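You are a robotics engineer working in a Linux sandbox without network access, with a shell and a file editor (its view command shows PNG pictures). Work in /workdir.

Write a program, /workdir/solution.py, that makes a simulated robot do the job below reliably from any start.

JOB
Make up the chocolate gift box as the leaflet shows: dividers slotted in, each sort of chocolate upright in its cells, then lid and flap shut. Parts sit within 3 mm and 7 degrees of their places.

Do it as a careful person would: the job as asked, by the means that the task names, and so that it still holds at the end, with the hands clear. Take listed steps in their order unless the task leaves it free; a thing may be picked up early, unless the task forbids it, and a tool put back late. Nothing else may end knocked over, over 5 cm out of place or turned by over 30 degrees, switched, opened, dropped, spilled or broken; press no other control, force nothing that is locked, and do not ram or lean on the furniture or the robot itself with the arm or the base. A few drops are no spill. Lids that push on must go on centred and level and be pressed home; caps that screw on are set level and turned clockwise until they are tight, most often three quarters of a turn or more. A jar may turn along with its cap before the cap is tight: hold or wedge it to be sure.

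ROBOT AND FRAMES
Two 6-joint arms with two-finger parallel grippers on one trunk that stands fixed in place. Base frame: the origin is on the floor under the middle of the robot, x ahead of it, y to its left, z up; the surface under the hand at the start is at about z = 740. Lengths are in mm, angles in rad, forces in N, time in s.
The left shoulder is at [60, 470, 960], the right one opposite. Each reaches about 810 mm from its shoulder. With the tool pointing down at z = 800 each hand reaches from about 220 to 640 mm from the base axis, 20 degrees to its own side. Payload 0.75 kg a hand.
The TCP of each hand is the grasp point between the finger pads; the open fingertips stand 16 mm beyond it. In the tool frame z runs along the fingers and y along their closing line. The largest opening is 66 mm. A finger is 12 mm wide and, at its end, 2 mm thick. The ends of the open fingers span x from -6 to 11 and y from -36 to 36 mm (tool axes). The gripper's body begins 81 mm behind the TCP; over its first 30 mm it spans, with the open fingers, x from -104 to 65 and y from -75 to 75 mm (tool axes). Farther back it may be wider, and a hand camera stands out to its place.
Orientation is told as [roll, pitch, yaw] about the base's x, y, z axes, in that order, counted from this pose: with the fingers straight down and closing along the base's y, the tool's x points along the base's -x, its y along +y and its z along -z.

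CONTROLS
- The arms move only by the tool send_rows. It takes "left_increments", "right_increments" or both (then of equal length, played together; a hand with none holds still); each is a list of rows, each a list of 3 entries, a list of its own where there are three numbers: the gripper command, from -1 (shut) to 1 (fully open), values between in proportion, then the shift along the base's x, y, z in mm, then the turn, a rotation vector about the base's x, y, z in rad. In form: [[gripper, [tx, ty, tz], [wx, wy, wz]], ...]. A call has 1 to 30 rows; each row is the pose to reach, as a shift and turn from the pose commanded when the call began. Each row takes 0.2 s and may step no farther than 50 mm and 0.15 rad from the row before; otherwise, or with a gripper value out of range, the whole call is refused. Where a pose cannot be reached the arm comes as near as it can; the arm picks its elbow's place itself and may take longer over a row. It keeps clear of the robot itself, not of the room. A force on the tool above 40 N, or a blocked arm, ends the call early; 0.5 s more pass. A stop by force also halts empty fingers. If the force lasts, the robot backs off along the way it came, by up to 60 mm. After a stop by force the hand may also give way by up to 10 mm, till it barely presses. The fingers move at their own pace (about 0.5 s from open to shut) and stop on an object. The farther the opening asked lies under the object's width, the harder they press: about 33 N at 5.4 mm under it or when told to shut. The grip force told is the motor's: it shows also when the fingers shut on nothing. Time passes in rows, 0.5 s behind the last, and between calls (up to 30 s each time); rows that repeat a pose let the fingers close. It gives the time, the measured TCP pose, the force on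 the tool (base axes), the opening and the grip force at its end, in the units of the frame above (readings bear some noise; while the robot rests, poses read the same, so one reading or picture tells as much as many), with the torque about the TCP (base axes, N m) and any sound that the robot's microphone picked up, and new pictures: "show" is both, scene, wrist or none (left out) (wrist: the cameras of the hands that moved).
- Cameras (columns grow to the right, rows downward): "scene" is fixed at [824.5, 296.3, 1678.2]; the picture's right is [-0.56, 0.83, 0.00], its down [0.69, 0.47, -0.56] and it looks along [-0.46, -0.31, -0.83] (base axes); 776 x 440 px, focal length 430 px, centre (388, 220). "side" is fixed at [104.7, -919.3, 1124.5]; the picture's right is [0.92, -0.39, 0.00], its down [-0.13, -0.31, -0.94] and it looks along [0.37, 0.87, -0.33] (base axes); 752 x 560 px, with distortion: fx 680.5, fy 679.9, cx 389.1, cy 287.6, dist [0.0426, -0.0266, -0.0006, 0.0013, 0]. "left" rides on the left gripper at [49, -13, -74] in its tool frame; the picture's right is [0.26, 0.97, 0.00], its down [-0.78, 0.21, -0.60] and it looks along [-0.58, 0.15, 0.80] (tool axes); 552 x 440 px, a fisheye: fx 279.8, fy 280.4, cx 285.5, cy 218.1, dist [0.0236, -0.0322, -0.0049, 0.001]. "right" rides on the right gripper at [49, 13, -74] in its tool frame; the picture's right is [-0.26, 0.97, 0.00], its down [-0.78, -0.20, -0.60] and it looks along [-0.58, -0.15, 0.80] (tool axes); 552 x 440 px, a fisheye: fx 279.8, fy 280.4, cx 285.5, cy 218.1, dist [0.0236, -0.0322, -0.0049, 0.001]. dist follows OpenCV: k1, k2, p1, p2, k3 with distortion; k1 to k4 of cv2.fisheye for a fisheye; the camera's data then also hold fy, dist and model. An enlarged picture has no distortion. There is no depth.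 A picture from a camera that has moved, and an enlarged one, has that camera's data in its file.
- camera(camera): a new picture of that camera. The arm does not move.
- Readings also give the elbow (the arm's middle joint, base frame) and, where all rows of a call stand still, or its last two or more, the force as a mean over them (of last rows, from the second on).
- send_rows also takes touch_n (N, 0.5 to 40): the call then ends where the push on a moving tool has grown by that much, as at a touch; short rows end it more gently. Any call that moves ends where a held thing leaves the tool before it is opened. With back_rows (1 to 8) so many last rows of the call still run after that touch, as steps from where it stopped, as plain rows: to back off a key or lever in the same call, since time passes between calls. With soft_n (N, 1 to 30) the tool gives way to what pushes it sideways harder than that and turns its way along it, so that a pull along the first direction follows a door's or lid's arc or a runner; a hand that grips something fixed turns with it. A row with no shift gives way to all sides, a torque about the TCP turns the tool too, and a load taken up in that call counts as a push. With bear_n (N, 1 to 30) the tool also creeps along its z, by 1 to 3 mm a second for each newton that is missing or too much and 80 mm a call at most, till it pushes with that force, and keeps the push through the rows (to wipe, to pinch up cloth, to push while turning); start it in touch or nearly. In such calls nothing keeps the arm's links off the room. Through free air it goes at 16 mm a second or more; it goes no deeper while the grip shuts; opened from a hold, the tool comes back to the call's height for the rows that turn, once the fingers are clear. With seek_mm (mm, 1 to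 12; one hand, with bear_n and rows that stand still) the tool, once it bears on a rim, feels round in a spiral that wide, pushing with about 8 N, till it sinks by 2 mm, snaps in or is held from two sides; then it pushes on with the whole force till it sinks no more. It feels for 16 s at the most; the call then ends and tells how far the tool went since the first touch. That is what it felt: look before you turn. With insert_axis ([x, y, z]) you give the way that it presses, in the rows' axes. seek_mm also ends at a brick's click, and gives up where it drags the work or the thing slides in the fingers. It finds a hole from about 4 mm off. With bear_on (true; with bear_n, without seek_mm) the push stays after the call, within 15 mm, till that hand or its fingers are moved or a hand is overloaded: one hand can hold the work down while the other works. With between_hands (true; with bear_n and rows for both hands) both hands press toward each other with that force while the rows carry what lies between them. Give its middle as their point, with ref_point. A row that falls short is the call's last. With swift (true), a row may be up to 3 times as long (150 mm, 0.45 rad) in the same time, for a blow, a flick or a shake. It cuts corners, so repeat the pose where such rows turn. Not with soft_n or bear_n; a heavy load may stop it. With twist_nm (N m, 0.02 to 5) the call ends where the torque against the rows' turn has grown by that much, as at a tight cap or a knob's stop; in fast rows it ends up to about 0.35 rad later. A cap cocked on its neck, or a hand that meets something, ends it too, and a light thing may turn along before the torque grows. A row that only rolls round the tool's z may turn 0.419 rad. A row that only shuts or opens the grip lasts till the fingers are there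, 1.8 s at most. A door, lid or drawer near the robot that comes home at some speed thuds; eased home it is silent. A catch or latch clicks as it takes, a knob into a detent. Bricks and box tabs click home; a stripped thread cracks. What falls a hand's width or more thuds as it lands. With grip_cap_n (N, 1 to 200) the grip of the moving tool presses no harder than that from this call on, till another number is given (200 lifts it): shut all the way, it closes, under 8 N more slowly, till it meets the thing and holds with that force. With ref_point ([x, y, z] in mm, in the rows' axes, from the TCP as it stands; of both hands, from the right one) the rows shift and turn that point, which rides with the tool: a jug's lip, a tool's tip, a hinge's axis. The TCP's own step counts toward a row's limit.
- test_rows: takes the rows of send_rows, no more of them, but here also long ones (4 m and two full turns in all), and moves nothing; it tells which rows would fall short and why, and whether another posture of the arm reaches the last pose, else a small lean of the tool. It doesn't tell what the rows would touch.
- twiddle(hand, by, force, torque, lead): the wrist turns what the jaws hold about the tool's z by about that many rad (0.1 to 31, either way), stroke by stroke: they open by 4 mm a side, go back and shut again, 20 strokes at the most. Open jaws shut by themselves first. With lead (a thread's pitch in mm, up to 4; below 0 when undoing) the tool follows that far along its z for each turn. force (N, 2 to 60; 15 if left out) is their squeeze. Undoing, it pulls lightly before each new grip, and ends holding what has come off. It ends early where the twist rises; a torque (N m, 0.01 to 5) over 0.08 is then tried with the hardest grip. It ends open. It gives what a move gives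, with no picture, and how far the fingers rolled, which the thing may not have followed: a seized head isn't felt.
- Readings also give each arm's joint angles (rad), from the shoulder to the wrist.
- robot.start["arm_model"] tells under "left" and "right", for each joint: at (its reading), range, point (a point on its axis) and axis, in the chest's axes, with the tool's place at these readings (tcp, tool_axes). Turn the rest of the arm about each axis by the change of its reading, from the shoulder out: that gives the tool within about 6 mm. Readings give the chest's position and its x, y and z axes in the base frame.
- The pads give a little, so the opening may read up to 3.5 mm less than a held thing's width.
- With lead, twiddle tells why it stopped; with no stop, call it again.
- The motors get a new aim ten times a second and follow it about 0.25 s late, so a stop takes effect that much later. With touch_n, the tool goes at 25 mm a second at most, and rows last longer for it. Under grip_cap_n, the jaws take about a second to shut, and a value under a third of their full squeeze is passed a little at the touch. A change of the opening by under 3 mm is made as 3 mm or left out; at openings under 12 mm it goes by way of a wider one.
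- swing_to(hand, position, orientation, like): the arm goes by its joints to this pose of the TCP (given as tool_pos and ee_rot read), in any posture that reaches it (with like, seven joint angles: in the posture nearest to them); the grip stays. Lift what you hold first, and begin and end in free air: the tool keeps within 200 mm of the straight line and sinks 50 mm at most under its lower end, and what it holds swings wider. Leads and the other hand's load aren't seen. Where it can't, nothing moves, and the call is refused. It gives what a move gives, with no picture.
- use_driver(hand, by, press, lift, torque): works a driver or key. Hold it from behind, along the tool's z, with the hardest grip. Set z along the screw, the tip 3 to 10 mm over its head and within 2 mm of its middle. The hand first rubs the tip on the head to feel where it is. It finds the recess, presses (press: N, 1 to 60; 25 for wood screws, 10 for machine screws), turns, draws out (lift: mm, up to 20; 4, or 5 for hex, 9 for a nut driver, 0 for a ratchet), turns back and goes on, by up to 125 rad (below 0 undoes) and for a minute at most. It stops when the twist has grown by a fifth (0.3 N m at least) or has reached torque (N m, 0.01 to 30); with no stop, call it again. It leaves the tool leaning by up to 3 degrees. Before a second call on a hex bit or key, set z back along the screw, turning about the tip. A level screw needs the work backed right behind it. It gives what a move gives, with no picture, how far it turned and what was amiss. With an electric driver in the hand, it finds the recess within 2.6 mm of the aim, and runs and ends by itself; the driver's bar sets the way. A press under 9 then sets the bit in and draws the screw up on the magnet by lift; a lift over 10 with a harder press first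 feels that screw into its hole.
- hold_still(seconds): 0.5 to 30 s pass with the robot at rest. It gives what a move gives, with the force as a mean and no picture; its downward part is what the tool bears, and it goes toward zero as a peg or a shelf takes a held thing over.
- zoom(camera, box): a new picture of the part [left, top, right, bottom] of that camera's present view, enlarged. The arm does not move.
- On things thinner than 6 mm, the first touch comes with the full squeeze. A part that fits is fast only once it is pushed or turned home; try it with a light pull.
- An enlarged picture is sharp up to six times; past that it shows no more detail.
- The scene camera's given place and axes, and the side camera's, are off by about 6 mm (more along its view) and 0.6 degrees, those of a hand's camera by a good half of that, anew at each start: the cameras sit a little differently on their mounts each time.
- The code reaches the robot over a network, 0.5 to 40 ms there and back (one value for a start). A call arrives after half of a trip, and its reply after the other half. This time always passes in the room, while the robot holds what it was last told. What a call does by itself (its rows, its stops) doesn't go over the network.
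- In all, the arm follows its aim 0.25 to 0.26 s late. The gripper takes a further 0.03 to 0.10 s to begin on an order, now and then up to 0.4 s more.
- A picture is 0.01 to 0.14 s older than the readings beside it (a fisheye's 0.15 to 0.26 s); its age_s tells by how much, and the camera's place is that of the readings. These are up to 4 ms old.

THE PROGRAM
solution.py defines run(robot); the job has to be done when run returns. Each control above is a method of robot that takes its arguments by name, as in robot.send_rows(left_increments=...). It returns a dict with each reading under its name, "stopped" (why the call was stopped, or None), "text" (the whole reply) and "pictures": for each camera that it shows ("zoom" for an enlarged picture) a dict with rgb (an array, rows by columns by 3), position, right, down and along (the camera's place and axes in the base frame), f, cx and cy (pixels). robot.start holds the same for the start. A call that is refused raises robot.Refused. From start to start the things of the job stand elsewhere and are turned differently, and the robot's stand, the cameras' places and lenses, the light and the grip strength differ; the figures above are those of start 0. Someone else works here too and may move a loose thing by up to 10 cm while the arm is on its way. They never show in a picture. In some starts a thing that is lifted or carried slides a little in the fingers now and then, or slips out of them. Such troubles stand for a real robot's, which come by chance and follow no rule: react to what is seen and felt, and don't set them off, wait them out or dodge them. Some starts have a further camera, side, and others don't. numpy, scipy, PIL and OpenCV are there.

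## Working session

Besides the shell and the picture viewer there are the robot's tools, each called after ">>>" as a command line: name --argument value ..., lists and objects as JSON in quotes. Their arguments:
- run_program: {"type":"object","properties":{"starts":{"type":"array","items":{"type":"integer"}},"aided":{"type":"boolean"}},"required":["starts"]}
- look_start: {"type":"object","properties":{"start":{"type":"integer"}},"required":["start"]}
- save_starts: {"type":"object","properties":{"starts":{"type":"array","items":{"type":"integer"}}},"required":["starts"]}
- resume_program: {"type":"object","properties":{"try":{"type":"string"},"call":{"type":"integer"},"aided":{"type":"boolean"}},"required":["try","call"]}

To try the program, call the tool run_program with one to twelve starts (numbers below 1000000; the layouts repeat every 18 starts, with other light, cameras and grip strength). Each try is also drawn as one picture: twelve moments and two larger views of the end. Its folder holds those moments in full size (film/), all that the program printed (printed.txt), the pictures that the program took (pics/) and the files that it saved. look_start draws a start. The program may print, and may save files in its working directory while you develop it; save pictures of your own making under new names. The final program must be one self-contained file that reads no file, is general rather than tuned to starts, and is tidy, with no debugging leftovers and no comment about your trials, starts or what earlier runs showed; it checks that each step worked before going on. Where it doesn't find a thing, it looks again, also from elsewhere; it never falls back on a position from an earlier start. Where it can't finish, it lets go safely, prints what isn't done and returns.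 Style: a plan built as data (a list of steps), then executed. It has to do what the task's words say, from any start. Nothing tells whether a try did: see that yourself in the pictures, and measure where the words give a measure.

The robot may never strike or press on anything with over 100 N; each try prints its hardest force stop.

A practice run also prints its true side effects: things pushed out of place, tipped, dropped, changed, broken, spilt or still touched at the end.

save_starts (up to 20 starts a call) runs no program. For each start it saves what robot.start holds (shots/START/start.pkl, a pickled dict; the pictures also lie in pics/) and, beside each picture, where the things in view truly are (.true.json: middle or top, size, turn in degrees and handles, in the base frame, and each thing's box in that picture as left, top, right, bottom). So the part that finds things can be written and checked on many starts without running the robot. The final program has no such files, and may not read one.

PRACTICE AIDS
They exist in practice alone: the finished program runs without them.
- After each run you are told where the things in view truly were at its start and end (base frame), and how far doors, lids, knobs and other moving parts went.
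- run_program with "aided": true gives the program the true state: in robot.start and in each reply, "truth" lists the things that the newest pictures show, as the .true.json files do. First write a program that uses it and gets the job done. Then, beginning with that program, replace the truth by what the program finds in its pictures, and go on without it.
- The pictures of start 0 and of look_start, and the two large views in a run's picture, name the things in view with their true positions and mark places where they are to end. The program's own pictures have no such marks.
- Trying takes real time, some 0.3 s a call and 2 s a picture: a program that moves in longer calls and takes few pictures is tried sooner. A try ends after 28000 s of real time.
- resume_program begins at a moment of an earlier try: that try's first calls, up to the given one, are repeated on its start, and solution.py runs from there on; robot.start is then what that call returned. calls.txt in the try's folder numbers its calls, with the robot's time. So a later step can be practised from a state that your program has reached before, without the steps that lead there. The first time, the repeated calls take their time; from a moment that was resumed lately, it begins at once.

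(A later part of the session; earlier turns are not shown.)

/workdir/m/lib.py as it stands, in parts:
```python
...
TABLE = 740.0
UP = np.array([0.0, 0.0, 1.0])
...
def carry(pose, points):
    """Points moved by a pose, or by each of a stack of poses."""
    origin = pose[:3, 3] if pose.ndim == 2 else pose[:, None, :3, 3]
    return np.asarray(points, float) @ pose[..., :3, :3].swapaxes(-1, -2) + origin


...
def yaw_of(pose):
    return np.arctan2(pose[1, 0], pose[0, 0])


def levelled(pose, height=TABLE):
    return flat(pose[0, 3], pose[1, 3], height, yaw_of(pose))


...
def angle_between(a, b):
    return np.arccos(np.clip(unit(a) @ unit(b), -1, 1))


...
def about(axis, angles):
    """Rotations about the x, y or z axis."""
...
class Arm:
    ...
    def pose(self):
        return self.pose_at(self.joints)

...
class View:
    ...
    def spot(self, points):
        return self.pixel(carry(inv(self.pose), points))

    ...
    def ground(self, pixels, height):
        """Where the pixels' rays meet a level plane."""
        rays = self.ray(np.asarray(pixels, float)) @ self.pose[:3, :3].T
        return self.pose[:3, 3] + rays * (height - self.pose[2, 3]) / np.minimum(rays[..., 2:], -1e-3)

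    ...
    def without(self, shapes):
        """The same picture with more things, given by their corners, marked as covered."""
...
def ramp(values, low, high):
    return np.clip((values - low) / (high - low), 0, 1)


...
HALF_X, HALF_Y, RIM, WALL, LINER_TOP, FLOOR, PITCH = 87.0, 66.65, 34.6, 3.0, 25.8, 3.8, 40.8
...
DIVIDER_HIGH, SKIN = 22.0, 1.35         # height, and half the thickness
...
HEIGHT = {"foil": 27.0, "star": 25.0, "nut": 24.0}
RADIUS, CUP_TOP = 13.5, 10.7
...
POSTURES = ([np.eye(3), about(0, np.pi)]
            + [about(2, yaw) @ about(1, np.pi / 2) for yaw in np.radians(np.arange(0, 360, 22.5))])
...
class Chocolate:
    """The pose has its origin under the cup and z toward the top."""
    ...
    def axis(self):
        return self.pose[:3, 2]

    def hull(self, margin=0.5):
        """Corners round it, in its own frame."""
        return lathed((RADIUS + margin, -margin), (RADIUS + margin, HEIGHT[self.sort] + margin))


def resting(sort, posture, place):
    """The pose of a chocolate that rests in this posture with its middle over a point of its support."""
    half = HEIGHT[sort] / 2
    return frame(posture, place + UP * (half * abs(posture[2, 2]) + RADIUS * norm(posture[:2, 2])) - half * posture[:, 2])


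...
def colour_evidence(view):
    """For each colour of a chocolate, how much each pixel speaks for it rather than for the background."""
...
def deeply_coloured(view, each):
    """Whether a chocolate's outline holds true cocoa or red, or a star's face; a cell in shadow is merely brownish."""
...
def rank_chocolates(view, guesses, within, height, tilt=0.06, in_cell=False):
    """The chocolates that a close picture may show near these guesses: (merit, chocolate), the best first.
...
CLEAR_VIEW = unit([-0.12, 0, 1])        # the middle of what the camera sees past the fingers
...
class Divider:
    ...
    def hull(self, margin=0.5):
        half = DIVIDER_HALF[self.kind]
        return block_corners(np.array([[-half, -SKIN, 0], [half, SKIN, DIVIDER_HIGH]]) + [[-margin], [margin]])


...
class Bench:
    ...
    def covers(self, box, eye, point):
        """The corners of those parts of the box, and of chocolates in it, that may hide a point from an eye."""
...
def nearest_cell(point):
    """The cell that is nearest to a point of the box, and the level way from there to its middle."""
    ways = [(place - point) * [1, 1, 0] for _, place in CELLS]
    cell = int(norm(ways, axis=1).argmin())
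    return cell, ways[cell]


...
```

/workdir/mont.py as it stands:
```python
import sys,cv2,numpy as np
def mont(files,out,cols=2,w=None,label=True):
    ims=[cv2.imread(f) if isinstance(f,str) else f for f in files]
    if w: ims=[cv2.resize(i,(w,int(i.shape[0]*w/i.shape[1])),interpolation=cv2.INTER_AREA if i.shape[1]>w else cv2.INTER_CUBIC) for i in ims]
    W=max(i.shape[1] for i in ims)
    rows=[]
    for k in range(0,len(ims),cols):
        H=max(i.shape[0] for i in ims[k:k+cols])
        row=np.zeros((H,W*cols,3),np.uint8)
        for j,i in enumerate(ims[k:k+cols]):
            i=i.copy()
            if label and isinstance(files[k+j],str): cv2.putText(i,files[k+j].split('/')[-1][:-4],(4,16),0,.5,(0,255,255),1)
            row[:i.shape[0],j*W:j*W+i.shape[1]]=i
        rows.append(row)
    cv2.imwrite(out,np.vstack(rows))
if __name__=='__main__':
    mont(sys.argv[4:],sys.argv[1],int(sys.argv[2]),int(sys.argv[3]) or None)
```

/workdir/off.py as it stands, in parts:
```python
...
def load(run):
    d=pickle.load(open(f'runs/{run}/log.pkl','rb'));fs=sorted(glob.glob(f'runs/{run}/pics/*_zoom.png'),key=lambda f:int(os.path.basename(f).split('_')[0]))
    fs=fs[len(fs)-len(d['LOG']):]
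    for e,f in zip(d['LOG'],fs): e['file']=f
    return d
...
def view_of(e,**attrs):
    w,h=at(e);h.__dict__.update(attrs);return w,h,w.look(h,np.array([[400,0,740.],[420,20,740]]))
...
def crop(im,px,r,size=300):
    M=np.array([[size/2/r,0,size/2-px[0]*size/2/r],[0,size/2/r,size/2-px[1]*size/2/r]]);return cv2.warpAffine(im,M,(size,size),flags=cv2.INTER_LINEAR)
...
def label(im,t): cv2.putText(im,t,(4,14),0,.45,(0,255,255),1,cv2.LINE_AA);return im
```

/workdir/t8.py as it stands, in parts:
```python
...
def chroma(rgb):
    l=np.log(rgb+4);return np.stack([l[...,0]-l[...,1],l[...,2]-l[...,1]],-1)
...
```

View /workdir/v/a.png

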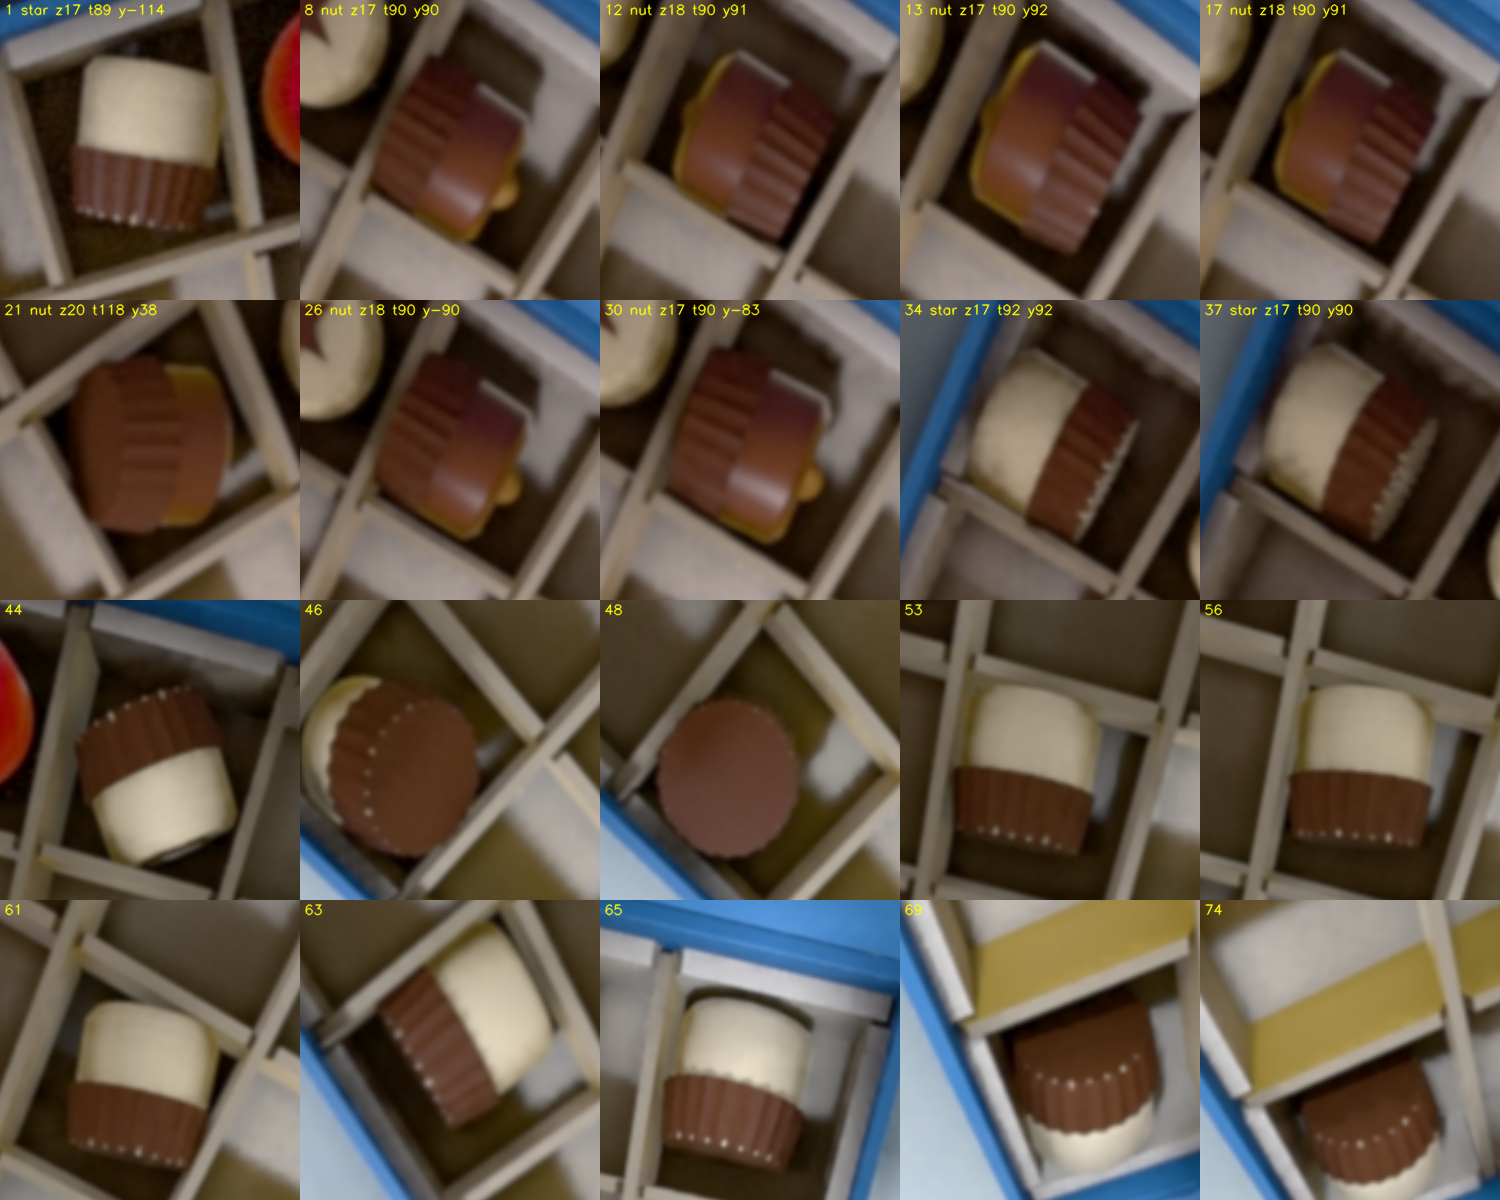

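```bash
cd /workdir && cat > t94.py <<'E'
exec(open('off.py').read())
cases=pickle.load(open('m/strays.pkl','rb'))
for k in (44,53,79):
    c=cases[k];print([(t['name'],t['centre'],t['yaw'],t['size'],t['tilt']) for t in c['e']['truth'] if 'divider' not in t['name']], c['box'][:3,3],np.degrees(yaw_of(c['box'])))
E
python3 t94.py; cat src/d_solids.py | sed -n 1,75p
```

```text
[('chocolate gift box', [334.0, 104.0, 757.0], -30.0, [174.0, 133.0, 35.0], 0), ('foiled chocolate', [508.0, -94.0, 768.0], -161.0, [27.0, 27.0, 27.0], 0), ('star chocolate', [531.0, -261.0, 767.0], -179.0, [27.0, 27.0, 25.0], 0), ('nut chocolate', [576.0, -263.0, 752.0], 145.0, [27.0, 27.0, 24.0], 0), ('star chocolate', [475.0, -348.0, 753.0], 175.0, [27.0, 27.0, 25.0], 96), ('nut chocolate', [558.0, -77.0, 767.0], 38.0, [27.0, 27.0, 24.0], 0), ('foiled chocolate', [320.0, -257.0, 753.0], -32.0, [27.0, 27.0, 27.0], 0), ('foiled chocolate', [587.0, -210.0, 753.0], 63.0, [27.0, 27.0, 27.0], 0), ('nut chocolate', [548.0, -148.0, 767.0], -82.0, [27.0, 27.0, 24.0], 0), ('star chocolate', [468.0, -234.0, 767.0], 12.0, [27.0, 27.0, 25.0], 0), ('nut chocolate', [403.0, -7.0, 753.0], 7.0, [27.0, 27.0, 24.0], 90)] [337.7  98.  739.6] -28.737633643002415
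[('chocolate gift box', [337.0, 102.0, 757.0], -29.0, [174.0, 133.0, 35.0], 0), ('foiled chocolate', [508.0, -94.0, 768.0], -161.0, [27.0, 27.0, 27.0], 0), ('star chocolate', [531.0, -261.0, 767.0], -179.0, [27.0, 27.0, 25.0], 0), ('nut chocolate', [576.0, -263.0, 752.0], 145.0, [27.0, 27.0, 24.0], 0), ('star chocolate', [475.0, -348.0, 753.0], 175.0, [27.0, 27.0, 25.0], 96), ('nut chocolate', [558.0, -77.0, 767.0], 38.0, [27.0, 27.0, 24.0], 0), ('foiled chocolate', [320.0, -257.0, 753.0], -32.0, [27.0, 27.0, 27.0], 0), ('foiled chocolate', [587.0, -210.0, 753.0], 63.0, [27.0, 27.0, 27.0], 0), ('nut chocolate', [548.0, -148.0, 767.0], -82.0, [27.0, 27.0, 24.0], 0), ('star chocolate', [468.0, -234.0, 767.0], 12.0, [27.0, 27.0, 25.0], 0), ('nut chocolate', [403.0, -7.0, 753.0], 7.0, [27.0, 27.0, 24.0], 90)] [340.8  97.  740.3] -28.288616340599813
[('chocolate gift box', [335.0, 25.0, 757.0], -20.0, [174.0, 133.0, 35.0], 0), ('foiled chocolate', [291.0, 85.0, 757.0], -18.0, [27.0, 27.0, 27.0], 0), ('star chocolate', [499.0, -271.0, 767.0], 63.0, [27.0, 27.0, 25.0], 0), ('nut chocolate', [360.0, -411.0, 752.0], 116.0, [27.0, 27.0, 24.0], 0), ('star chocolate', [404.0, 47.0, 756.0], 173.0, [27.0, 27.0, 25.0], 0), ('nut chocolate', [440.0, -241.0, 767.0], -76.0, [27.0, 27.0, 24.0], 0), ('foiled chocolate', [558.0, -252.0, 768.0], -48.0, [27.0, 27.0, 27.0], 0), ('foiled chocolate', [367.0, -311.0, 753.0], 113.0, [27.0, 27.0, 27.0], 0), ('nut chocolate', [479.0, -350.0, 767.0], 162.0, [27.0, 27.0, 24.0], 0), ('star chocolate', [650.0, -240.0, 753.0], 105.0, [27.0, 27.0, 25.0], 96), ('nut chocolate', [618.0, -432.0, 753.0], -163.0, [27.0, 27.0, 24.0], 90)] [334.1  25.  740. ] -19.11681575111573


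# ------------------------------------------------------------------ the box and its dividers

BLUE, PLAIN, GOLD = 1, 0, -1


@dataclass
class Solid:
    """Blocks (low and high corner), the tone of their faces along x, y and z, and points on edges."""
    blocks: np.ndarray
    tones: np.ndarray
    points: np.ndarray
    directions: np.ndarray

    def cast(self, pose, rays):
        """Distance along each camera ray, and the tone that it meets."""
        eye, rays = inv(pose)[:3, 3], rays @ pose[:3, :3]
        crossings = (self.blocks - eye)[None] / np.where(abs(rays) < 1e-9, 1e-9, rays)[:, None, None]
        entries = crossings.min(2)
        near, far = entries.max(2), crossings.max(2).min(2)
        near = np.where((far >= near) & (near > 0), near, np.inf)
        rows, block = np.arange(len(rays)), near.argmin(1)
        tone = self.tones[block, entries[rows, block].argmax(1)]
        return near[rows, block], np.where(np.isfinite(near[rows, block]), tone, PLAIN)


def solid(blocks, tones, outlines, spacing=4.0):
    points, directions = [], []
    for outline in outlines:
        for a, b in zip(np.array(outline, float), np.array(outline[1:], float)):
            count = max(2, int(norm(b - a) / spacing))
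            points += [a + (b - a) * (k + 1) / (count + 1) for k in range(count)]
            directions += [unit(b - a)] * count
    return Solid(np.array(blocks, float), np.array([np.broadcast_to(tone, 3) for tone in tones]),
                 np.array(points), np.array(directions))


def ring(x, y, wide, low, high):
    """The four blocks of a rectangular frame."""
    return [[[-x, -y, low], [x, wide - y, high]], [[-x, y - wide, low], [x, y, high]],
            [[-x, -y, low], [wide - x, y, high]], [[x - wide, -y, low], [x, y, high]]]


def loop(x, y, z):
    return [[x, y, z], [x, -y, z], [-x, -y, z], [-x, y, z], [x, y, z]]


# The box's frame: origin on the table, x along its length, y toward the hinge.
HALF_X, HALF_Y, RIM, WALL, LINER_TOP, FLOOR, PITCH = 87.0, 66.65, 34.6, 3.0, 25.8, 3.8, 40.8
BOX = solid(ring(HALF_X, HALF_Y, WALL, 0, RIM) + ring(HALF_X - WALL, HALF_Y - WALL, 3.2, 0, LINER_TOP)
            + [[[WALL - HALF_X, WALL - HALF_Y, 0], [HALF_X - WALL, HALF_Y - WALL, FLOOR]]],
            [BLUE] * 4 + [PLAIN] * 5,
            [loop(HALF_X, HALF_Y, RIM)[:4], loop(HALF_X, HALF_Y, 0), loop(HALF_X - WALL, HALF_Y - WALL, RIM),
             loop(HALF_X - WALL, HALF_Y - WALL, LINER_TOP)]
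            + [[[x, y, 0], [x, y, RIM]] for x, y, _ in loop(HALF_X, HALF_Y, 0)[:4]])
LID = solid(ring(HALF_X, HALF_Y, 9.0, 0, 3.4), [(PLAIN, PLAIN, BLUE)] * 4,
            [loop(x, y, z) for x, y in ((HALF_X, HALF_Y), (HALF_X - 9, HALF_Y - 9)) for z in (0, 3.4)], 8.0)
FLAP = solid([[[-86, -31, 0], [86, 0, 2.5]]], [BLUE],
             [[[-86, 0, z], [-86, -31, z], [86, -31, z], [86, 0, z]] for z in (0, 2.5)], 8.0)
LID_OPEN, FLAP_SHUT = 2.09, np.pi / 2


def lid_pose(angle):
    return nudge([0, HALF_Y, RIM + 0.4, -angle, 0, 0]) @ flat(0, -HALF_Y, 0)


def flap_pose(lid_angle, angle):
    return lid_pose(lid_angle) @ nudge([0, -HALF_Y, 1.5, angle, 0, 0])


def solid_edges(view, model, pose, reach, beside=()):
    """Finds a solid's visible edges between different tones; beside lists other (solid, pose) pairs.

    Within a short reach any change of colour counts: that is more exact, and gold looks pale at a glancing angle.
```

```bash
cd /workdir && cat > t94.py <<'E'
exec(open('off.py').read())
cases=pickle.load(open('m/strays.pkl','rb'))
LEANING=[about(2,yaw)@about(1,t) for yaw in np.arange(8)*np.pi/4 for t in (0.85,2.2)]
def ranks(bench,view,point,perched,height,tilt,extra):
    box=bench.box
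    def possible(each):
        cell, way = nearest_cell(carry(inv(box), each.middle))
        return (cell in bench.packed or abs(way).max() > 5) if perched else abs(way).max() < 9
    middle = view.ground(view.spot(point), box[2, 3] + FLOOR + DIVIDER_HIGH * perched + RADIUS)
    view = view.without(bench.covers(box, view.pose[:3, 3], middle))
    rest = view.without([carry(box @ each.pose, each.hull(1.5)) for each in bench.packed.values()])
    guesses=[Chocolate(sort, resting(sort, posture, middle-RADIUS*UP)) for sort in HEIGHT for posture in POSTURES+extra]
    rivals = rank_chocolates(view, guesses, 11, height, tilt, not perched)
    return [(merit, each) for merit, each in rivals if possible(each) and deeply_coloured(rest, each)]
def show(box,m,c):
    p=carry(inv(box),c.middle);a=c.axis@box[:3,:3]
    return f"{m:.2f} {c.sort} {(-nearest_cell(p)[1][:2]).round()} z{p[2]:.0f} t{np.degrees(np.arccos(a[2])):.0f} y{np.degrees(np.arctan2(a[1],a[0])):.0f}"
def prep(k):
    c=cases[k];w,h,v=view_of(c['e']);box=c['box']
    w.bench.box=levelled(box);v.pose=w.bench.box@inv(box)@v.pose
    p=carry(w.bench.box,c['S'][-1][1]) if c['S'] else v.ground(v.spot(v.pose[:3,3]+160*(h.pose[:3,:3]@CLEAR_VIEW)),TABLE+17)
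    return c,w,v,p
KS=[1,4,8,10,12,13,17,18,21,22,24,26,29,30,34,35,37,39,44,46,48,53,56,61,63,65,76,79,81,83,87,88,95,98,100,102,104,105,106,108,111,114,116,119,122,128,130,132,133,134]
if __name__=='__main__':
  for k in KS:
    c,w,v,p=prep(k)
    s=' '.join(f"{n} {(-nearest_cell(q)[1][:2]).round()} z{q[2]:.0f} t{t} y{np.degrees(y):.0f}" for n,q,t,y in c['S'][-1:])
    a=ranks(w.bench,v,p,False,0.1,0.03,LEANING);b=ranks(w.bench,v,p,True,1.5,.12,[])
    print(k,s.ljust(32),'|',*[show(w.bench.box,*x).ljust(36) for x in a[:1]],'|',*[show(w.bench.box,*x) for x in b[:1]])
E
time python3 t94.py | sed 's/\. / /g; s/\.\]/]/g'
```

```text
1 star [0 4] z17 t89 y-114       | 2.00 star [ 6 -0] z22 t122 y154    |
4 star [-2  4] z17 t96 y-111     | 1.98 star [ 3 -0] z22 t124 y154    |
8 nut [-8 -5] z17 t90 y90        | 1.93 nut [-8 -3] z22 t126 y85      | 2.05 foil [-10  -4] z42 t164 y-112
10 nut [-6 -6] z17 t90 y90        | 1.89 nut [-8 -3] z22 t125 y84      | 2.18 nut [-8 -3] z39 t160 y-111
12 nut [ 2 -6] z18 t90 y91        | 2.31 nut [1 3] z22 t125 y168       | 2.23 nut [ 5 -5] z45 t83 y180
13 nut [-2  0] z17 t90 y92        | 2.24 nut [-2 -4] z22 t126 y90      | 2.50 nut [ 2 -5] z47 t99 y92
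17 nut [-1 -3] z18 t90 y91        | 2.07 foil [ 1 -3] z22 t179 y-111   |
18 nut [-2 -3] z18 t90 y90        | 1.94 nut [1 0] z22 t126 y121       | 2.44 nut [ 4 -5] z44 t85 y88
21 nut [-2 -2] z20 t118 y38       | 2.94 nut [-2 -2] z22 t126 y61      |
22 nut [ 1 -1] z16 t180 y54       | 2.82 nut [-1  0] z22 t126 y-12     |
24 nut [-18 -14] z38 t180 y-40    | | 3.19 nut [-18 -14] z37 t178 y82
26 nut [-7 -3] z18 t90 y-90       | 2.23 nut [-6 -2] z17 t88 y-4       | 2.40 nut [-7 -1] z44 t100 y0
29 nut [-8 -3] z17 t90 y-90       | 2.01 nut [-8 -3] z22 t125 y86      | 2.09 foil [-7 -3] z43 t169 y-100
30 nut [-5 -4] z17 t90 y-83       | 2.10 nut [-6 -4] z17 t86 y-5       | 2.20 nut [-5 -4] z41 t166 y-76
34 star [-6 -5] z17 t92 y92       | 2.15 nut [ 6 -5] z17 t87 y-179     | 2.01 nut [7 1] z39 t94 y2
35 star [-6 -1] z17 t90 y90       | 2.16 nut [ 8 -1] z22 t127 y100     | 2.20 nut [9 1] z41 t98 y2
37 star [-6 -4] z17 t90 y90       | 2.20 nut [ 7 -5] z17 t89 y2        | 2.03 nut [9 1] z39 t105 y4
39 star [-6 -3] z17 t90 y90       | 2.21 nut [ 8 -0] z22 t126 y97      | 2.13 nut [ 8 -1] z40 t97 y3
44                                  | 1.69 star [-2  1] z22 t125 y-50    | 2.05 star [ 6 -9] z35 t81 y-57
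46                                  | 2.93 nut [ 3 -2] z22 t179 y43      | 2.48 nut [ 6 -2] z40 t80 y2
48                                  | 3.26 nut [-6 -5] z16 t180 y-180    | 2.40 foil [-7 -7] z38 t175 y-6
53                                  | 2.52 star [-3 -1] z22 t121 y96     |
56                                  | 2.43 star [-3 -1] z22 t121 y96     |
61                                  | 1.83 star [ 5 -3] z16 t180 y-59    |
63                                  | 2.43 nut [-5 -7] z17 t94 y91       |
65                                  | 2.89 star [-4  3] z17 t93 y90      |
76 star [6 2] z17 t96 y178        | 2.59 star [5 1] z17 t94 y-95       | 2.68 star [6 3] z38 t99 y-90
79                                  | 3.42 foil [-0 -3] z17 t93 y90      |
81                                  | 2.96 foil [-0 -5] z17 t94 y90      | 2.35 nut [ 0 -5] z38 t172 y-43
83                                  | 2.98 foil [ 4 -5] z17 t91 y91      | 2.45 foil [ 4 -5] z37 t77 y12
87 nut [ 3 -5] z21 t44 y-65       | 2.93 nut [ 2 -6] z22 t43 y-177     | 2.06 nut [ 6 -3] z42 t74 y-86
88 nut [3 2] z21 t52 y-87         | 2.89 nut [2 3] z22 t50 y136        | 2.09 nut [ 1 -6] z42 t90 y91
95 nut [2 2] z21 t60 y-95         | 2.20 nut [ 1 -5] z22 t127 y164     | 2.47 nut [  2 -10] z46 t90 y89
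98 nut [1 2] z18 t90 y-130        | 2.32 nut [-1 -2] z22 t126 y75      | 2.53 nut [ 3 -5] z43 t77 y-91
100 nut [18 10] z40 t72 y99        | | 3.33 nut [19 10] z42 t73 y12
102 nut [-1  2] z16 t0 y61         | 3.19 nut [-0  2] z16 t0 y-67       |
104 nut [-3 -7] z18 t90 y0         | 2.50 nut [-3 -7] z22 t88 y-89      | 2.32 nut [-4 -6] z41 t94 y90
105 nut [ 6 -4] z17 t90 y0         | 2.62 nut [ 6 -2] z17 t92 y87       | 2.31 nut [  3 -10] z40 t79 y90
106 nut [ 5 -6] z17 t90 y0         | 2.40 nut [ 7 -7] z17 t91 y179      | 0.00 star [ 5 -3] z39 t179 y11
108 nut [ 6 -7] z17 t90 y0         | 0.00 nut [ 6 -3] z22 t126 y85      | 2.00 foil [ 6 -4] z41 t168 y-89
111 nut [ 5 -7] z17 t90 y4         | 2.34 nut [ 6 -4] z22 t125 y83      | 2.47 nut [ 4 -7] z41 t91 y90
114 nut [ 5 -5] z17 t90 y2         | 2.60 nut [ 5 -3] z17 t92 y90       | 2.37 nut [ 1 -9] z40 t82 y90
116 nut [-4 -7] z16 t180 y-133     | 3.00 nut [-5 -7] z16 t180 y131     | 2.24 nut [-4 -5] z40 t95 y91
119 nut [6 4] z16 t180 y-124       | 2.64 nut [6 1] z22 t128 y83        | 2.41 foil [8 4] z40 t172 y111
122 nut [-4 -5] z16 t180 y37       | 2.91 nut [-5 -6] z16 t180 y40      | 2.11 nut [-3 -5] z43 t94 y-81
128 nut [ 18 -14] z38 t180 y-41    | | 3.08 nut [ 18 -14] z35 t179 y78
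130 nut [-2  6] z18 t90 y-1        | 3.10 nut [-2  6] z17 t87 y-92      | 2.31 nut [-2  6] z35 t96 y77
132 nut [0 7] z17 t90 y-2          | 2.58 nut [3 6] z22 t128 y3         | 2.23 nut [3 5] z40 t167 y40
133 nut [1 8] z17 t90 y0           | 3.11 nut [1 7] z17 t88 y-89        | 2.27 star [2 5] z35 t167 y68
134 nut [2 6] z17 t90 y0           | 2.44 nut [0 7] z22 t125 y177       | 2.41 nut [0 7] z37 t176 y109
real	0m26.923s
user	0m26.734s
sys	0m0.360s
```

```bash
cd /workdir && cat > t95.py <<'E'
__name__='x'
exec(open('t94.py').read())
rows=[]
for k in map(int,sys.argv[1:]):
    c,w,v,p=prep(k);k_=180/(56*v.focal/norm(p-v.pose[:3,3]))
    f=lambda im: crop(im.astype(np.float32),v.spot(p),90/k_,180).clip(0,255).astype(np.uint8)
    g=lambda x: f(np.dstack([x]*3))
    ev=colour_evidence(v)
    rows.append(np.vstack([label(f((bgr(v)/255.)**(1/1.6)*255),str(k)),g(v.ruddy*255),g(v.chroma[...,0]*255),g(v.yellow*160),g(128+120*ev['cocoa']),g(128+160*ev['cream'])]))
cv2.imwrite('v/a.png',np.hstack(rows))
E
python3 t95.py 1 8 13 34 44 63 98 108 134
```

```text
(no output)
```

View /workdir/v/a.png

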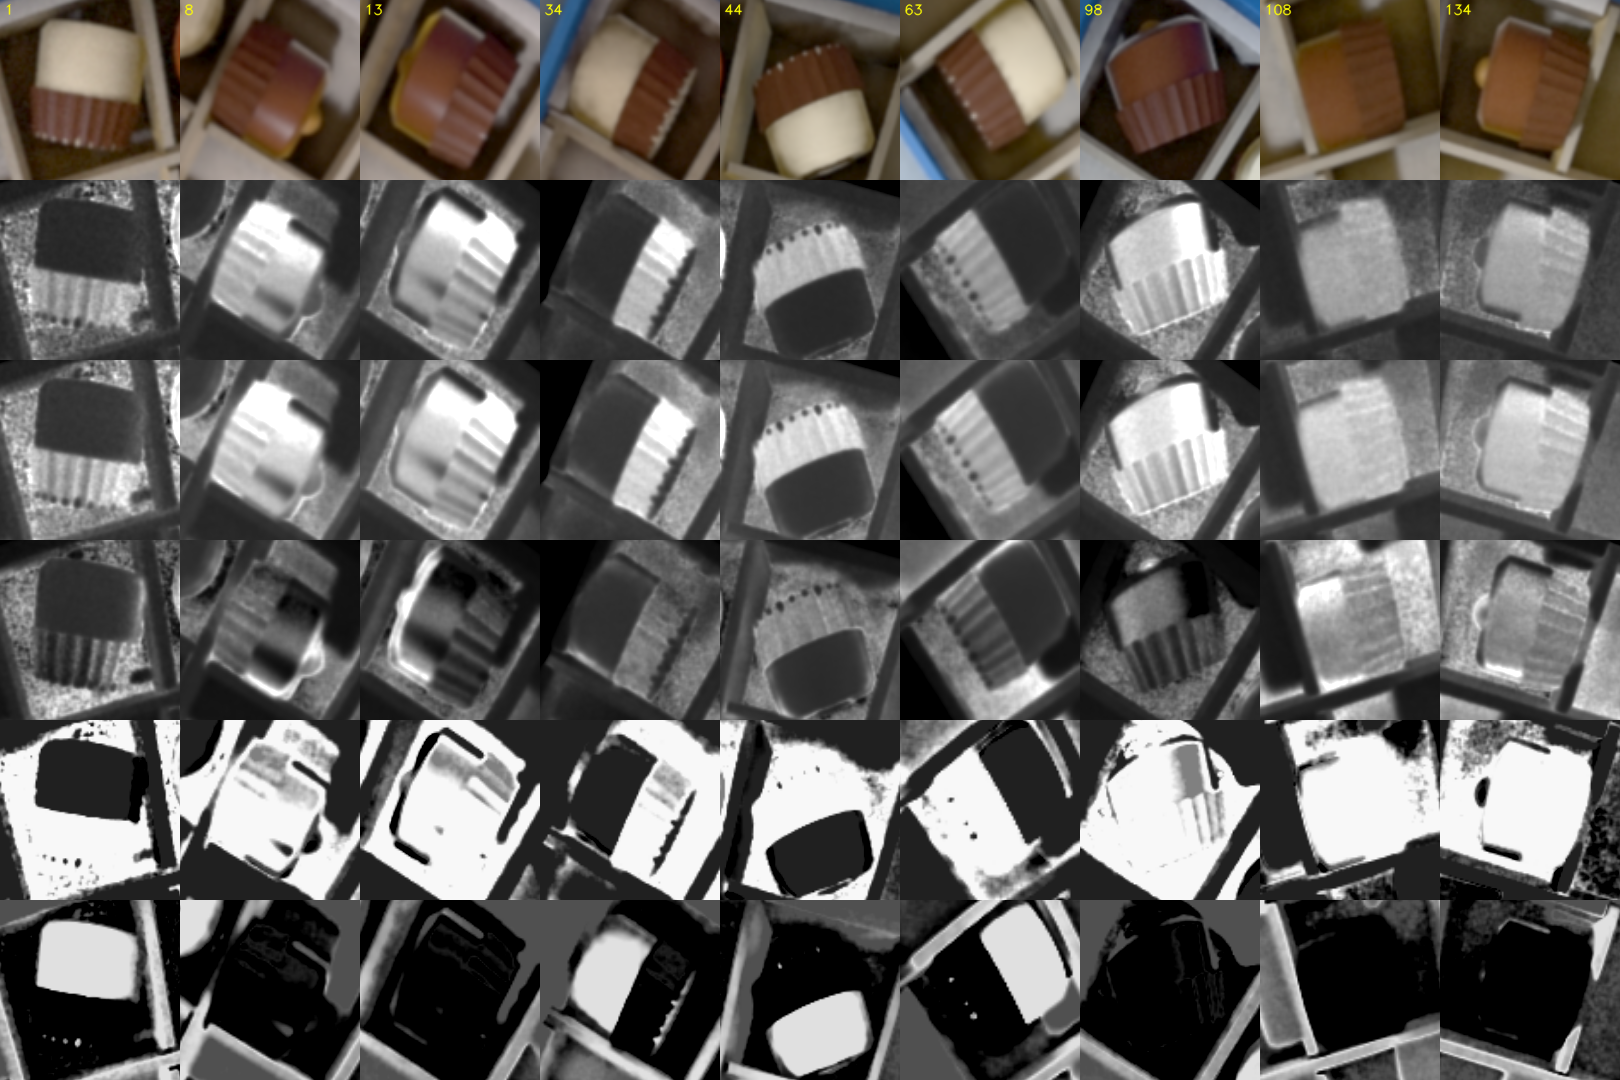

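```bash
cd /workdir && cat > t95.py <<'E'
__name__='x'
exec(open('t94.py').read())
rows=[]
for k in map(int,sys.argv[1:]):
    c,w,v,p=prep(k);k_=150/(56*v.focal/norm(p-v.pose[:3,3]))
    f=lambda im: crop(im.astype(np.float32),v.spot(p),75/k_,150).clip(0,255).astype(np.uint8)
    g=lambda x: f(np.dstack([x]*3))
    out=[label(f((bgr(v)/255.)**(1/1.6)*255),str(k))]
    rgb=v.rgb*np.exp(-np.array([v.tint[0],0,v.tint[1]],np.float32))
    for h,y in ((25,.15),(25,.3),(50,.3)):
        L=np.log(rgb+h);r=(L[...,0]-L[...,1]-y*(L[...,1]-L[...,2]))*(1+h/70)
        out.append(g(r*300))
    r=(np.log(rgb+25));r=(r[...,0]-r[...,1]-.3*(r[...,1]-r[...,2]))*(1+25/70)
    out.append(g(255*ramp(r,.27,.42)))
    rows.append(np.vstack(out))
cv2.imwrite('v/a.png',np.hstack(rows))
E
python3 t95.py 1 8 13 34 44 63 98 108 134 79 87
```

```text
(no output)
```

View /workdir/v/a.png

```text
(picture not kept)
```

```bash
cd /workdir && cat > t96.py <<'E'
__name__='x'
exec(open('t94.py').read())
def shade(v,h=25,y=.3,g=1.2,o=0.0):
    v=copy(v);v.__dict__.pop('outlines',None)
    r,gr,b=np.moveaxis(np.log(v.rgb*np.exp(-np.float32([v.tint[0],0,v.tint[1]]))+h),-1,0)
    v.ruddy=(g*(r-gr-y*(gr-b))+o).astype(np.float32);return v
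ht,ti,ex,g=eval(sys.argv[1])
for k in KS:
    c,w,v,p=prep(k);v=shade(v,g=g)
    s=' '.join(f"{n} {(-nearest_cell(q)[1][:2]).round()} z{q[2]:.0f} t{t} y{np.degrees(y):.0f}" for n,q,t,y in c['S'][-1:])
    a=ranks(w.bench,v,p,False,ht,ti,LEANING*ex);b=ranks(w.bench,v,p,True,1.5,.12,[])
    print(k,s.ljust(32),'|',*[show(w.bench.box,*x).ljust(36) for x in a[:1]],'|',*[show(w.bench.box,*x) for x in b[:1]])
E
python3 t96.py "0.1,0.05,0,1.2" | sed 's/\. / /g; s/\.\]/]/g'
```

```text
1 star [0 4] z17 t89 y-114       | 3.00 star [-1  3] z17 t89 y157     |
4 star [-2  4] z17 t96 y-111     | 2.62 star [-4  4] z17 t90 y158     |
8 nut [-8 -5] z17 t90 y90        | 2.45 nut [-7 -6] z17 t87 y-1       | 1.76 nut [-10  -6] z43 t93 y91
10 nut [-6 -6] z17 t90 y90        | 2.74 nut [-5 -6] z17 t79 y1        | 2.23 nut [-7 -6] z36 t92 y90
12 nut [ 2 -6] z18 t90 y91        | 2.89 nut [ 2 -6] z17 t96 y-178     | 1.83 star [ 7 -5] z40 t178 y97
13 nut [-2  0] z17 t90 y92        | 3.02 nut [-1 -0] z17 t89 y-177     | 2.15 star [ 5 -5] z44 t174 y-18
17 nut [-1 -3] z18 t90 y91        | 2.76 nut [-1 -3] z17 t97 y-178     |
18 nut [-2 -3] z18 t90 y90        | 2.69 nut [-3 -4] z17 t92 y180      |
21 nut [-2 -2] z20 t118 y38       | 2.05 foil [-2 -1] z17 t180 y67     |
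22 nut [ 1 -1] z16 t180 y54       | 3.12 nut [ 3 -0] z16 t179 y29      |
24 nut [-18 -14] z38 t180 y-40    | | 3.22 nut [-18 -14] z37 t179 y74
26 nut [-7 -3] z18 t90 y-90       | 2.44 nut [-8 -4] z17 t86 y-80      | 2.42 nut [-6 -4] z35 t89 y5
29 nut [-8 -3] z17 t90 y-90       | 2.67 nut [-6 -5] z17 t86 y-0       | 2.31 nut [-7 -5] z38 t102 y1
30 nut [-5 -4] z17 t90 y-83       | 2.69 nut [-5 -4] z17 t81 y5        | 2.23 nut [-5 -5] z36 t87 y-2
34 star [-6 -5] z17 t92 y92       | 2.48 star [-6 -5] z17 t92 y-179    | 1.97 star [-7 -6] z41 t75 y-174
35 star [-6 -1] z17 t90 y90       | 2.86 star [-6 -1] z17 t91 y-180    |
37 star [-6 -4] z17 t90 y90       | 2.57 star [-6 -3] z17 t90 y180     |
39 star [-6 -3] z17 t90 y90       | 2.78 star [-6 -2] z17 t90 y180     | 2.07 star [-3 -5] z40 t86 y-180
44                                  | 3.11 star [ 1 -2] z17 t97 y-54     | 2.14 star [ 6 -9] z36 t79 y-58
46                                  | 2.91 star [ 3 -2] z16 t172 y90     |
48                                  | 3.10 star [-6 -5] z16 t179 y-100   | 2.06 star [-7 -6] z36 t170 y74
53                                  | 2.80 star [-4  6] z17 t93 y93      |
56                                  | 3.11 star [-4  5] z17 t92 y99      |
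61                                  | 3.09 star [3 4] z17 t94 y105       | 2.34 star [5 5] z39 t89 y104
63                                  | 3.06 star [-6  3] z17 t95 y91      | 2.59 star [-8  3] z34 t93 y91
65                                  | 3.05 star [-4  3] z17 t93 y90      | 1.87 star [-6  3] z34 t175 y92
76 star [6 2] z17 t96 y178        | |
79                                  | 3.37 foil [-0 -3] z17 t93 y90      |
81                                  | 3.06 foil [-0 -5] z17 t91 y90      | 2.52 foil [-1 -5] z34 t174 y-44
83                                  | 3.13 foil [ 4 -5] z17 t91 y91      | 2.81 foil [ 6 -5] z36 t178 y-145
87 nut [ 3 -5] z21 t44 y-65       | 2.64 foil [-1 -6] z17 t175 y-173   | 2.20 star [ 5 -7] z38 t173 y8
88 nut [3 2] z21 t52 y-87         | 2.36 foil [ 5 -0] z17 t176 y-7     | 2.37 nut [ 5 -2] z40 t88 y44
95 nut [2 2] z21 t60 y-95         | 3.05 nut [1 3] z17 t86 y125        | 1.96 nut [ 3 -7] z36 t104 y-47
98 nut [1 2] z18 t90 y-130        | 3.09 nut [-0  2] z17 t88 y141      |
100 nut [18 10] z40 t72 y99        | | 3.36 nut [19 10] z42 t73 y12
102 nut [-1  2] z16 t0 y61         | 3.37 nut [-0  2] z16 t0 y-71       |
104 nut [-3 -7] z18 t90 y0         | 0.00 star [-4 -7] z16 t176 y-161   | 0.00 star [-4 -7] z38 t175 y0
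105 nut [ 6 -4] z17 t90 y0         | 1.77 star [7 8] z17 t96 y87        | 1.64 star [ 4 -7] z43 t176 y-59
106 nut [ 5 -6] z17 t90 y0         | 1.98 star [ 6 -7] z17 t176 y-109   | 1.65 star [ 6 -8] z42 t168 y56
108 nut [ 6 -7] z17 t90 y0         | 1.94 star [ 6 -8] z17 t180 y143    | 1.75 star [ 6 -9] z37 t173 y-130
111 nut [ 5 -7] z17 t90 y4         | 1.93 star [ 5 -7] z16 t176 y-126   | 1.72 star [  5 -11] z38 t166 y65
114 nut [ 5 -5] z17 t90 y2         | 1.92 star [ 5 -5] z16 t177 y-19    | 2.10 star [ 7 -2] z40 t99 y86
116 nut [-4 -7] z16 t180 y-133     | |
119 nut [6 4] z16 t180 y-124       | |
122 nut [-4 -5] z16 t180 y37       | |
128 nut [ 18 -14] z38 t180 y-41    | | 2.93 star [ 19 -14] z36 t179 y153
130 nut [-2  6] z18 t90 y-1        | 2.36 nut [-1  9] z17 t89 y-12      | 2.14 star [-3  6] z36 t174 y114
132 nut [0 7] z17 t90 y-2          | 2.16 star [0 6] z17 t173 y-124     | 2.17 star [3 5] z39 t167 y44
133 nut [1 8] z17 t90 y0           | 2.30 star [1 7] z16 t177 y-138     |
134 nut [2 6] z17 t90 y0           | 2.65 nut [2 6] z17 t86 y-95        | 2.03 star [1 7] z37 t173 y176
```

```bash
cd /workdir && cat > t97.py <<'E'
__name__='x'
exec(open('t94.py').read())
def shade(v,h=25,y=.3,g=1.2,o=0.0):
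    v=copy(v);v.__dict__.pop('outlines',None)
    r,gr,b=np.moveaxis(np.log(v.rgb*np.exp(-np.float32([v.tint[0],0,v.tint[1]]))+h),-1,0)
    v.ruddy=(g*(r-gr-y*(gr-b))+o).astype(np.float32);return v
# true: sort, perched, tilt, axis yaw
TR={1:('star',0,90,157),4:('star',0,90,158),8:('nut',0,90,0),10:('nut',0,90,0),12:('nut',0,90,180),13:('nut',0,90,180),17:('nut',0,90,180),18:('nut',0,90,180),21:('nut',0,118,61),22:('nut',0,180,0),24:('nut',1,180,0),
26:('nut',0,90,0),29:('nut',0,90,0),30:('nut',0,90,5),34:('star',0,90,180),35:('star',0,90,180),37:('star',0,90,180),39:('star',0,90,180),44:('star',0,95,-54),46:('star',0,150,90),48:('star',0,180,0),53:('star',0,90,93),56:('star',0,90,99),61:('star',0,90,105),63:('star',0,90,91),65:('star',0,90,90),76:('star',0,90,-92),
79:('foil',0,90,90),81:('foil',0,90,90),83:('foil',0,90,90),87:('nut',0,44,-177),88:('nut',0,52,136),95:('nut',0,60,125),98:('nut',0,90,140),100:('nut',1,72,12),102:('nut',0,0,0),104:('nut',0,90,-90),105:('nut',0,90,90),106:('nut',0,90,90),108:('nut',0,90,90),111:('nut',0,90,90),114:('nut',0,90,90),116:('nut',0,180,0),119:('nut',0,180,0),122:('nut',0,180,0),128:('nut',1,180,0),130:('nut',0,90,-90),132:('nut',0,90,-90),133:('nut',0,90,-90),134:('nut',0,90,-90)}
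def verdict(k,w,m,c):
    sort,per,t,y=TR[k];t,y=np.radians([t,y]);ax=np.array([np.sin(t)*np.cos(y),np.sin(t)*np.sin(y),np.cos(t)])
    p=carry(inv(w.bench.box),c.middle);a=c.axis@w.bench.box[:3,:3];S=cases[k]['S']
    ang=np.degrees(angle_between(a,ax));d=norm((p-S[-1][1])[:2]) if S else 0
    bad=[x for x,b in (('LOW',m<1.9),('PERCH',(p[2]>29)!=per),('axis%d'%ang,ang>20),('pos%.0f'%d,d>2.5),('sort',c.sort!=sort and t<2.5)) if b]
    return bad
if __name__=='x' and len(sys.argv)>1:
  P=[prep(k) for k in KS]
  for arg in sys.argv[1:]:
    ht,ti,ex,h,y,g,o=eval(arg);out=[]
    for k,(c,w,v,p) in zip(KS,P):
        v=shade(v,h,y,g,o)
        r=ranks(w.bench,v,p,False,ht,ti,LEANING*ex)+[(m-.2,c) for m,c in ranks(w.bench,v,p,True,1.5,.12,[])]
        bad=verdict(k,w,*max(r,key=lambda x:x[0])) if r else ['none']
        if bad: out.append(f"{k}:{','.join(bad)}")
    print(arg,len(out),*out)
E
(python3 t97.py "0.1,0.05,0,25,.3,1.5,0" "0.1,0.05,0,25,.15,1.3,0" "0.1,0.05,0,25,.3,1.2,.08" &  python3 t97.py "0.1,0.05,0,25,.2,1.5,-0.05" "0.1,0.05,0,40,.2,1.8,-.03" "0.1,0.05,0,15,.3,1.2,0"; wait)
```

```text
0.1,0.05,0,25,.2,1.5,-0.05 8 18:axis173 21:axis103 46:axis22 87:axis130,pos4,sort 88:axis130,pos3,sort 95:axis26 105:pos3 108:axis170
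0.1,0.05,0,40,.2,1.8,-.03 8 21:axis103 46:axis22 87:axis130,pos4,sort 88:axis130,pos3,sort 95:axis26 105:pos3 108:axis171 111:axis178
0.1,0.05,0,15,.3,1.2,0 13 13:PERCH,pos7 21:LOW,axis61,pos5,sort 35:pos3 46:axis22 76:none 87:axis130,pos4,sort 88:axis131,pos3,sort 95:axis26 105:axis92 106:axis178 108:axis170 111:axis77,pos3 114:axis89,pos4
0.1,0.05,0,25,.3,1.5,0 9 13:PERCH,axis167,pos9 21:axis61,sort 46:axis22 87:axis130,pos4,sort 88:axis130,pos3,sort 95:axis26 105:axis92 108:axis170 134:axis83
0.1,0.05,0,25,.15,1.3,0 8 21:axis103 46:axis22 83:PERCH 87:axis130,pos4,sort 88:axis130,pos3,sort 95:axis26 105:pos3 108:axis170
0.1,0.05,0,25,.3,1.2,.08 10 13:PERCH,axis85,pos7 21:axis62,pos5 46:axis22 83:PERCH 87:axis130,pos4,sort 88:axis131,pos3,sort 95:axis26 106:axis178 108:axis170 134:axis82
```

```bash
cd /workdir && cat > t98.py <<'E'
import sys;A=sys.argv[1:];sys.argv=sys.argv[:1]
exec(open('t97.py').read())
def leaning(tilts): return [about(2,yaw)@about(1,t) for yaw in np.arange(12)*np.pi/6 for t in tilts]
P=[prep(k) for k in KS];PO=POSTURES
for arg in A:
    tilts,pen,pen2,h,y,g,o=eval(arg);out=[]
    for k,(c,w,v,p) in zip(KS,P):
        v=shade(v,h,y,g,o);POSTURES=PO
        r=ranks(w.bench,v,p,False,.1,.05,[])+[(m-pen2,c) for m,c in ranks(w.bench,v,p,True,1.5,.12,[])]
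        POSTURES=[]
        r+=[(m-pen,c) for m,c in ranks(w.bench,v,p,False,.1,.12,leaning(tilts))]
        bad=verdict(k,w,*max(r,key=lambda x:x[0])) if r else ['none']
        if bad: out.append(f"{k}:{','.join(bad)}")
    print(arg,len(out),*out)
E
(python3 t98.py "(.85,2.2),.15,.2,25,.2,1.45,-.04" "(.85,2.2),.3,.2,25,.2,1.45,-.04"  &  python3 t98.py "(.85,2.2),.2,.3,25,.15,1.35,-.02" "(.85,2.2),.2,.3,35,.15,1.65,-.04"; wait)
```

```text
(.85,2.2),.2,.3,25,.15,1.35,-.02 4 46:axis22 95:axis26 105:pos3 111:axis85
(.85,2.2),.2,.3,35,.15,1.65,-.04 6 46:axis22 95:axis26 105:pos3 106:axis178 108:axis171 111:axis85
(.85,2.2),.15,.2,25,.2,1.45,-.04 4 46:axis22 95:axis26 105:pos3 108:axis170
(.85,2.2),.3,.2,25,.2,1.45,-.04 4 46:axis22 95:axis26 105:pos3 108:axis170
```

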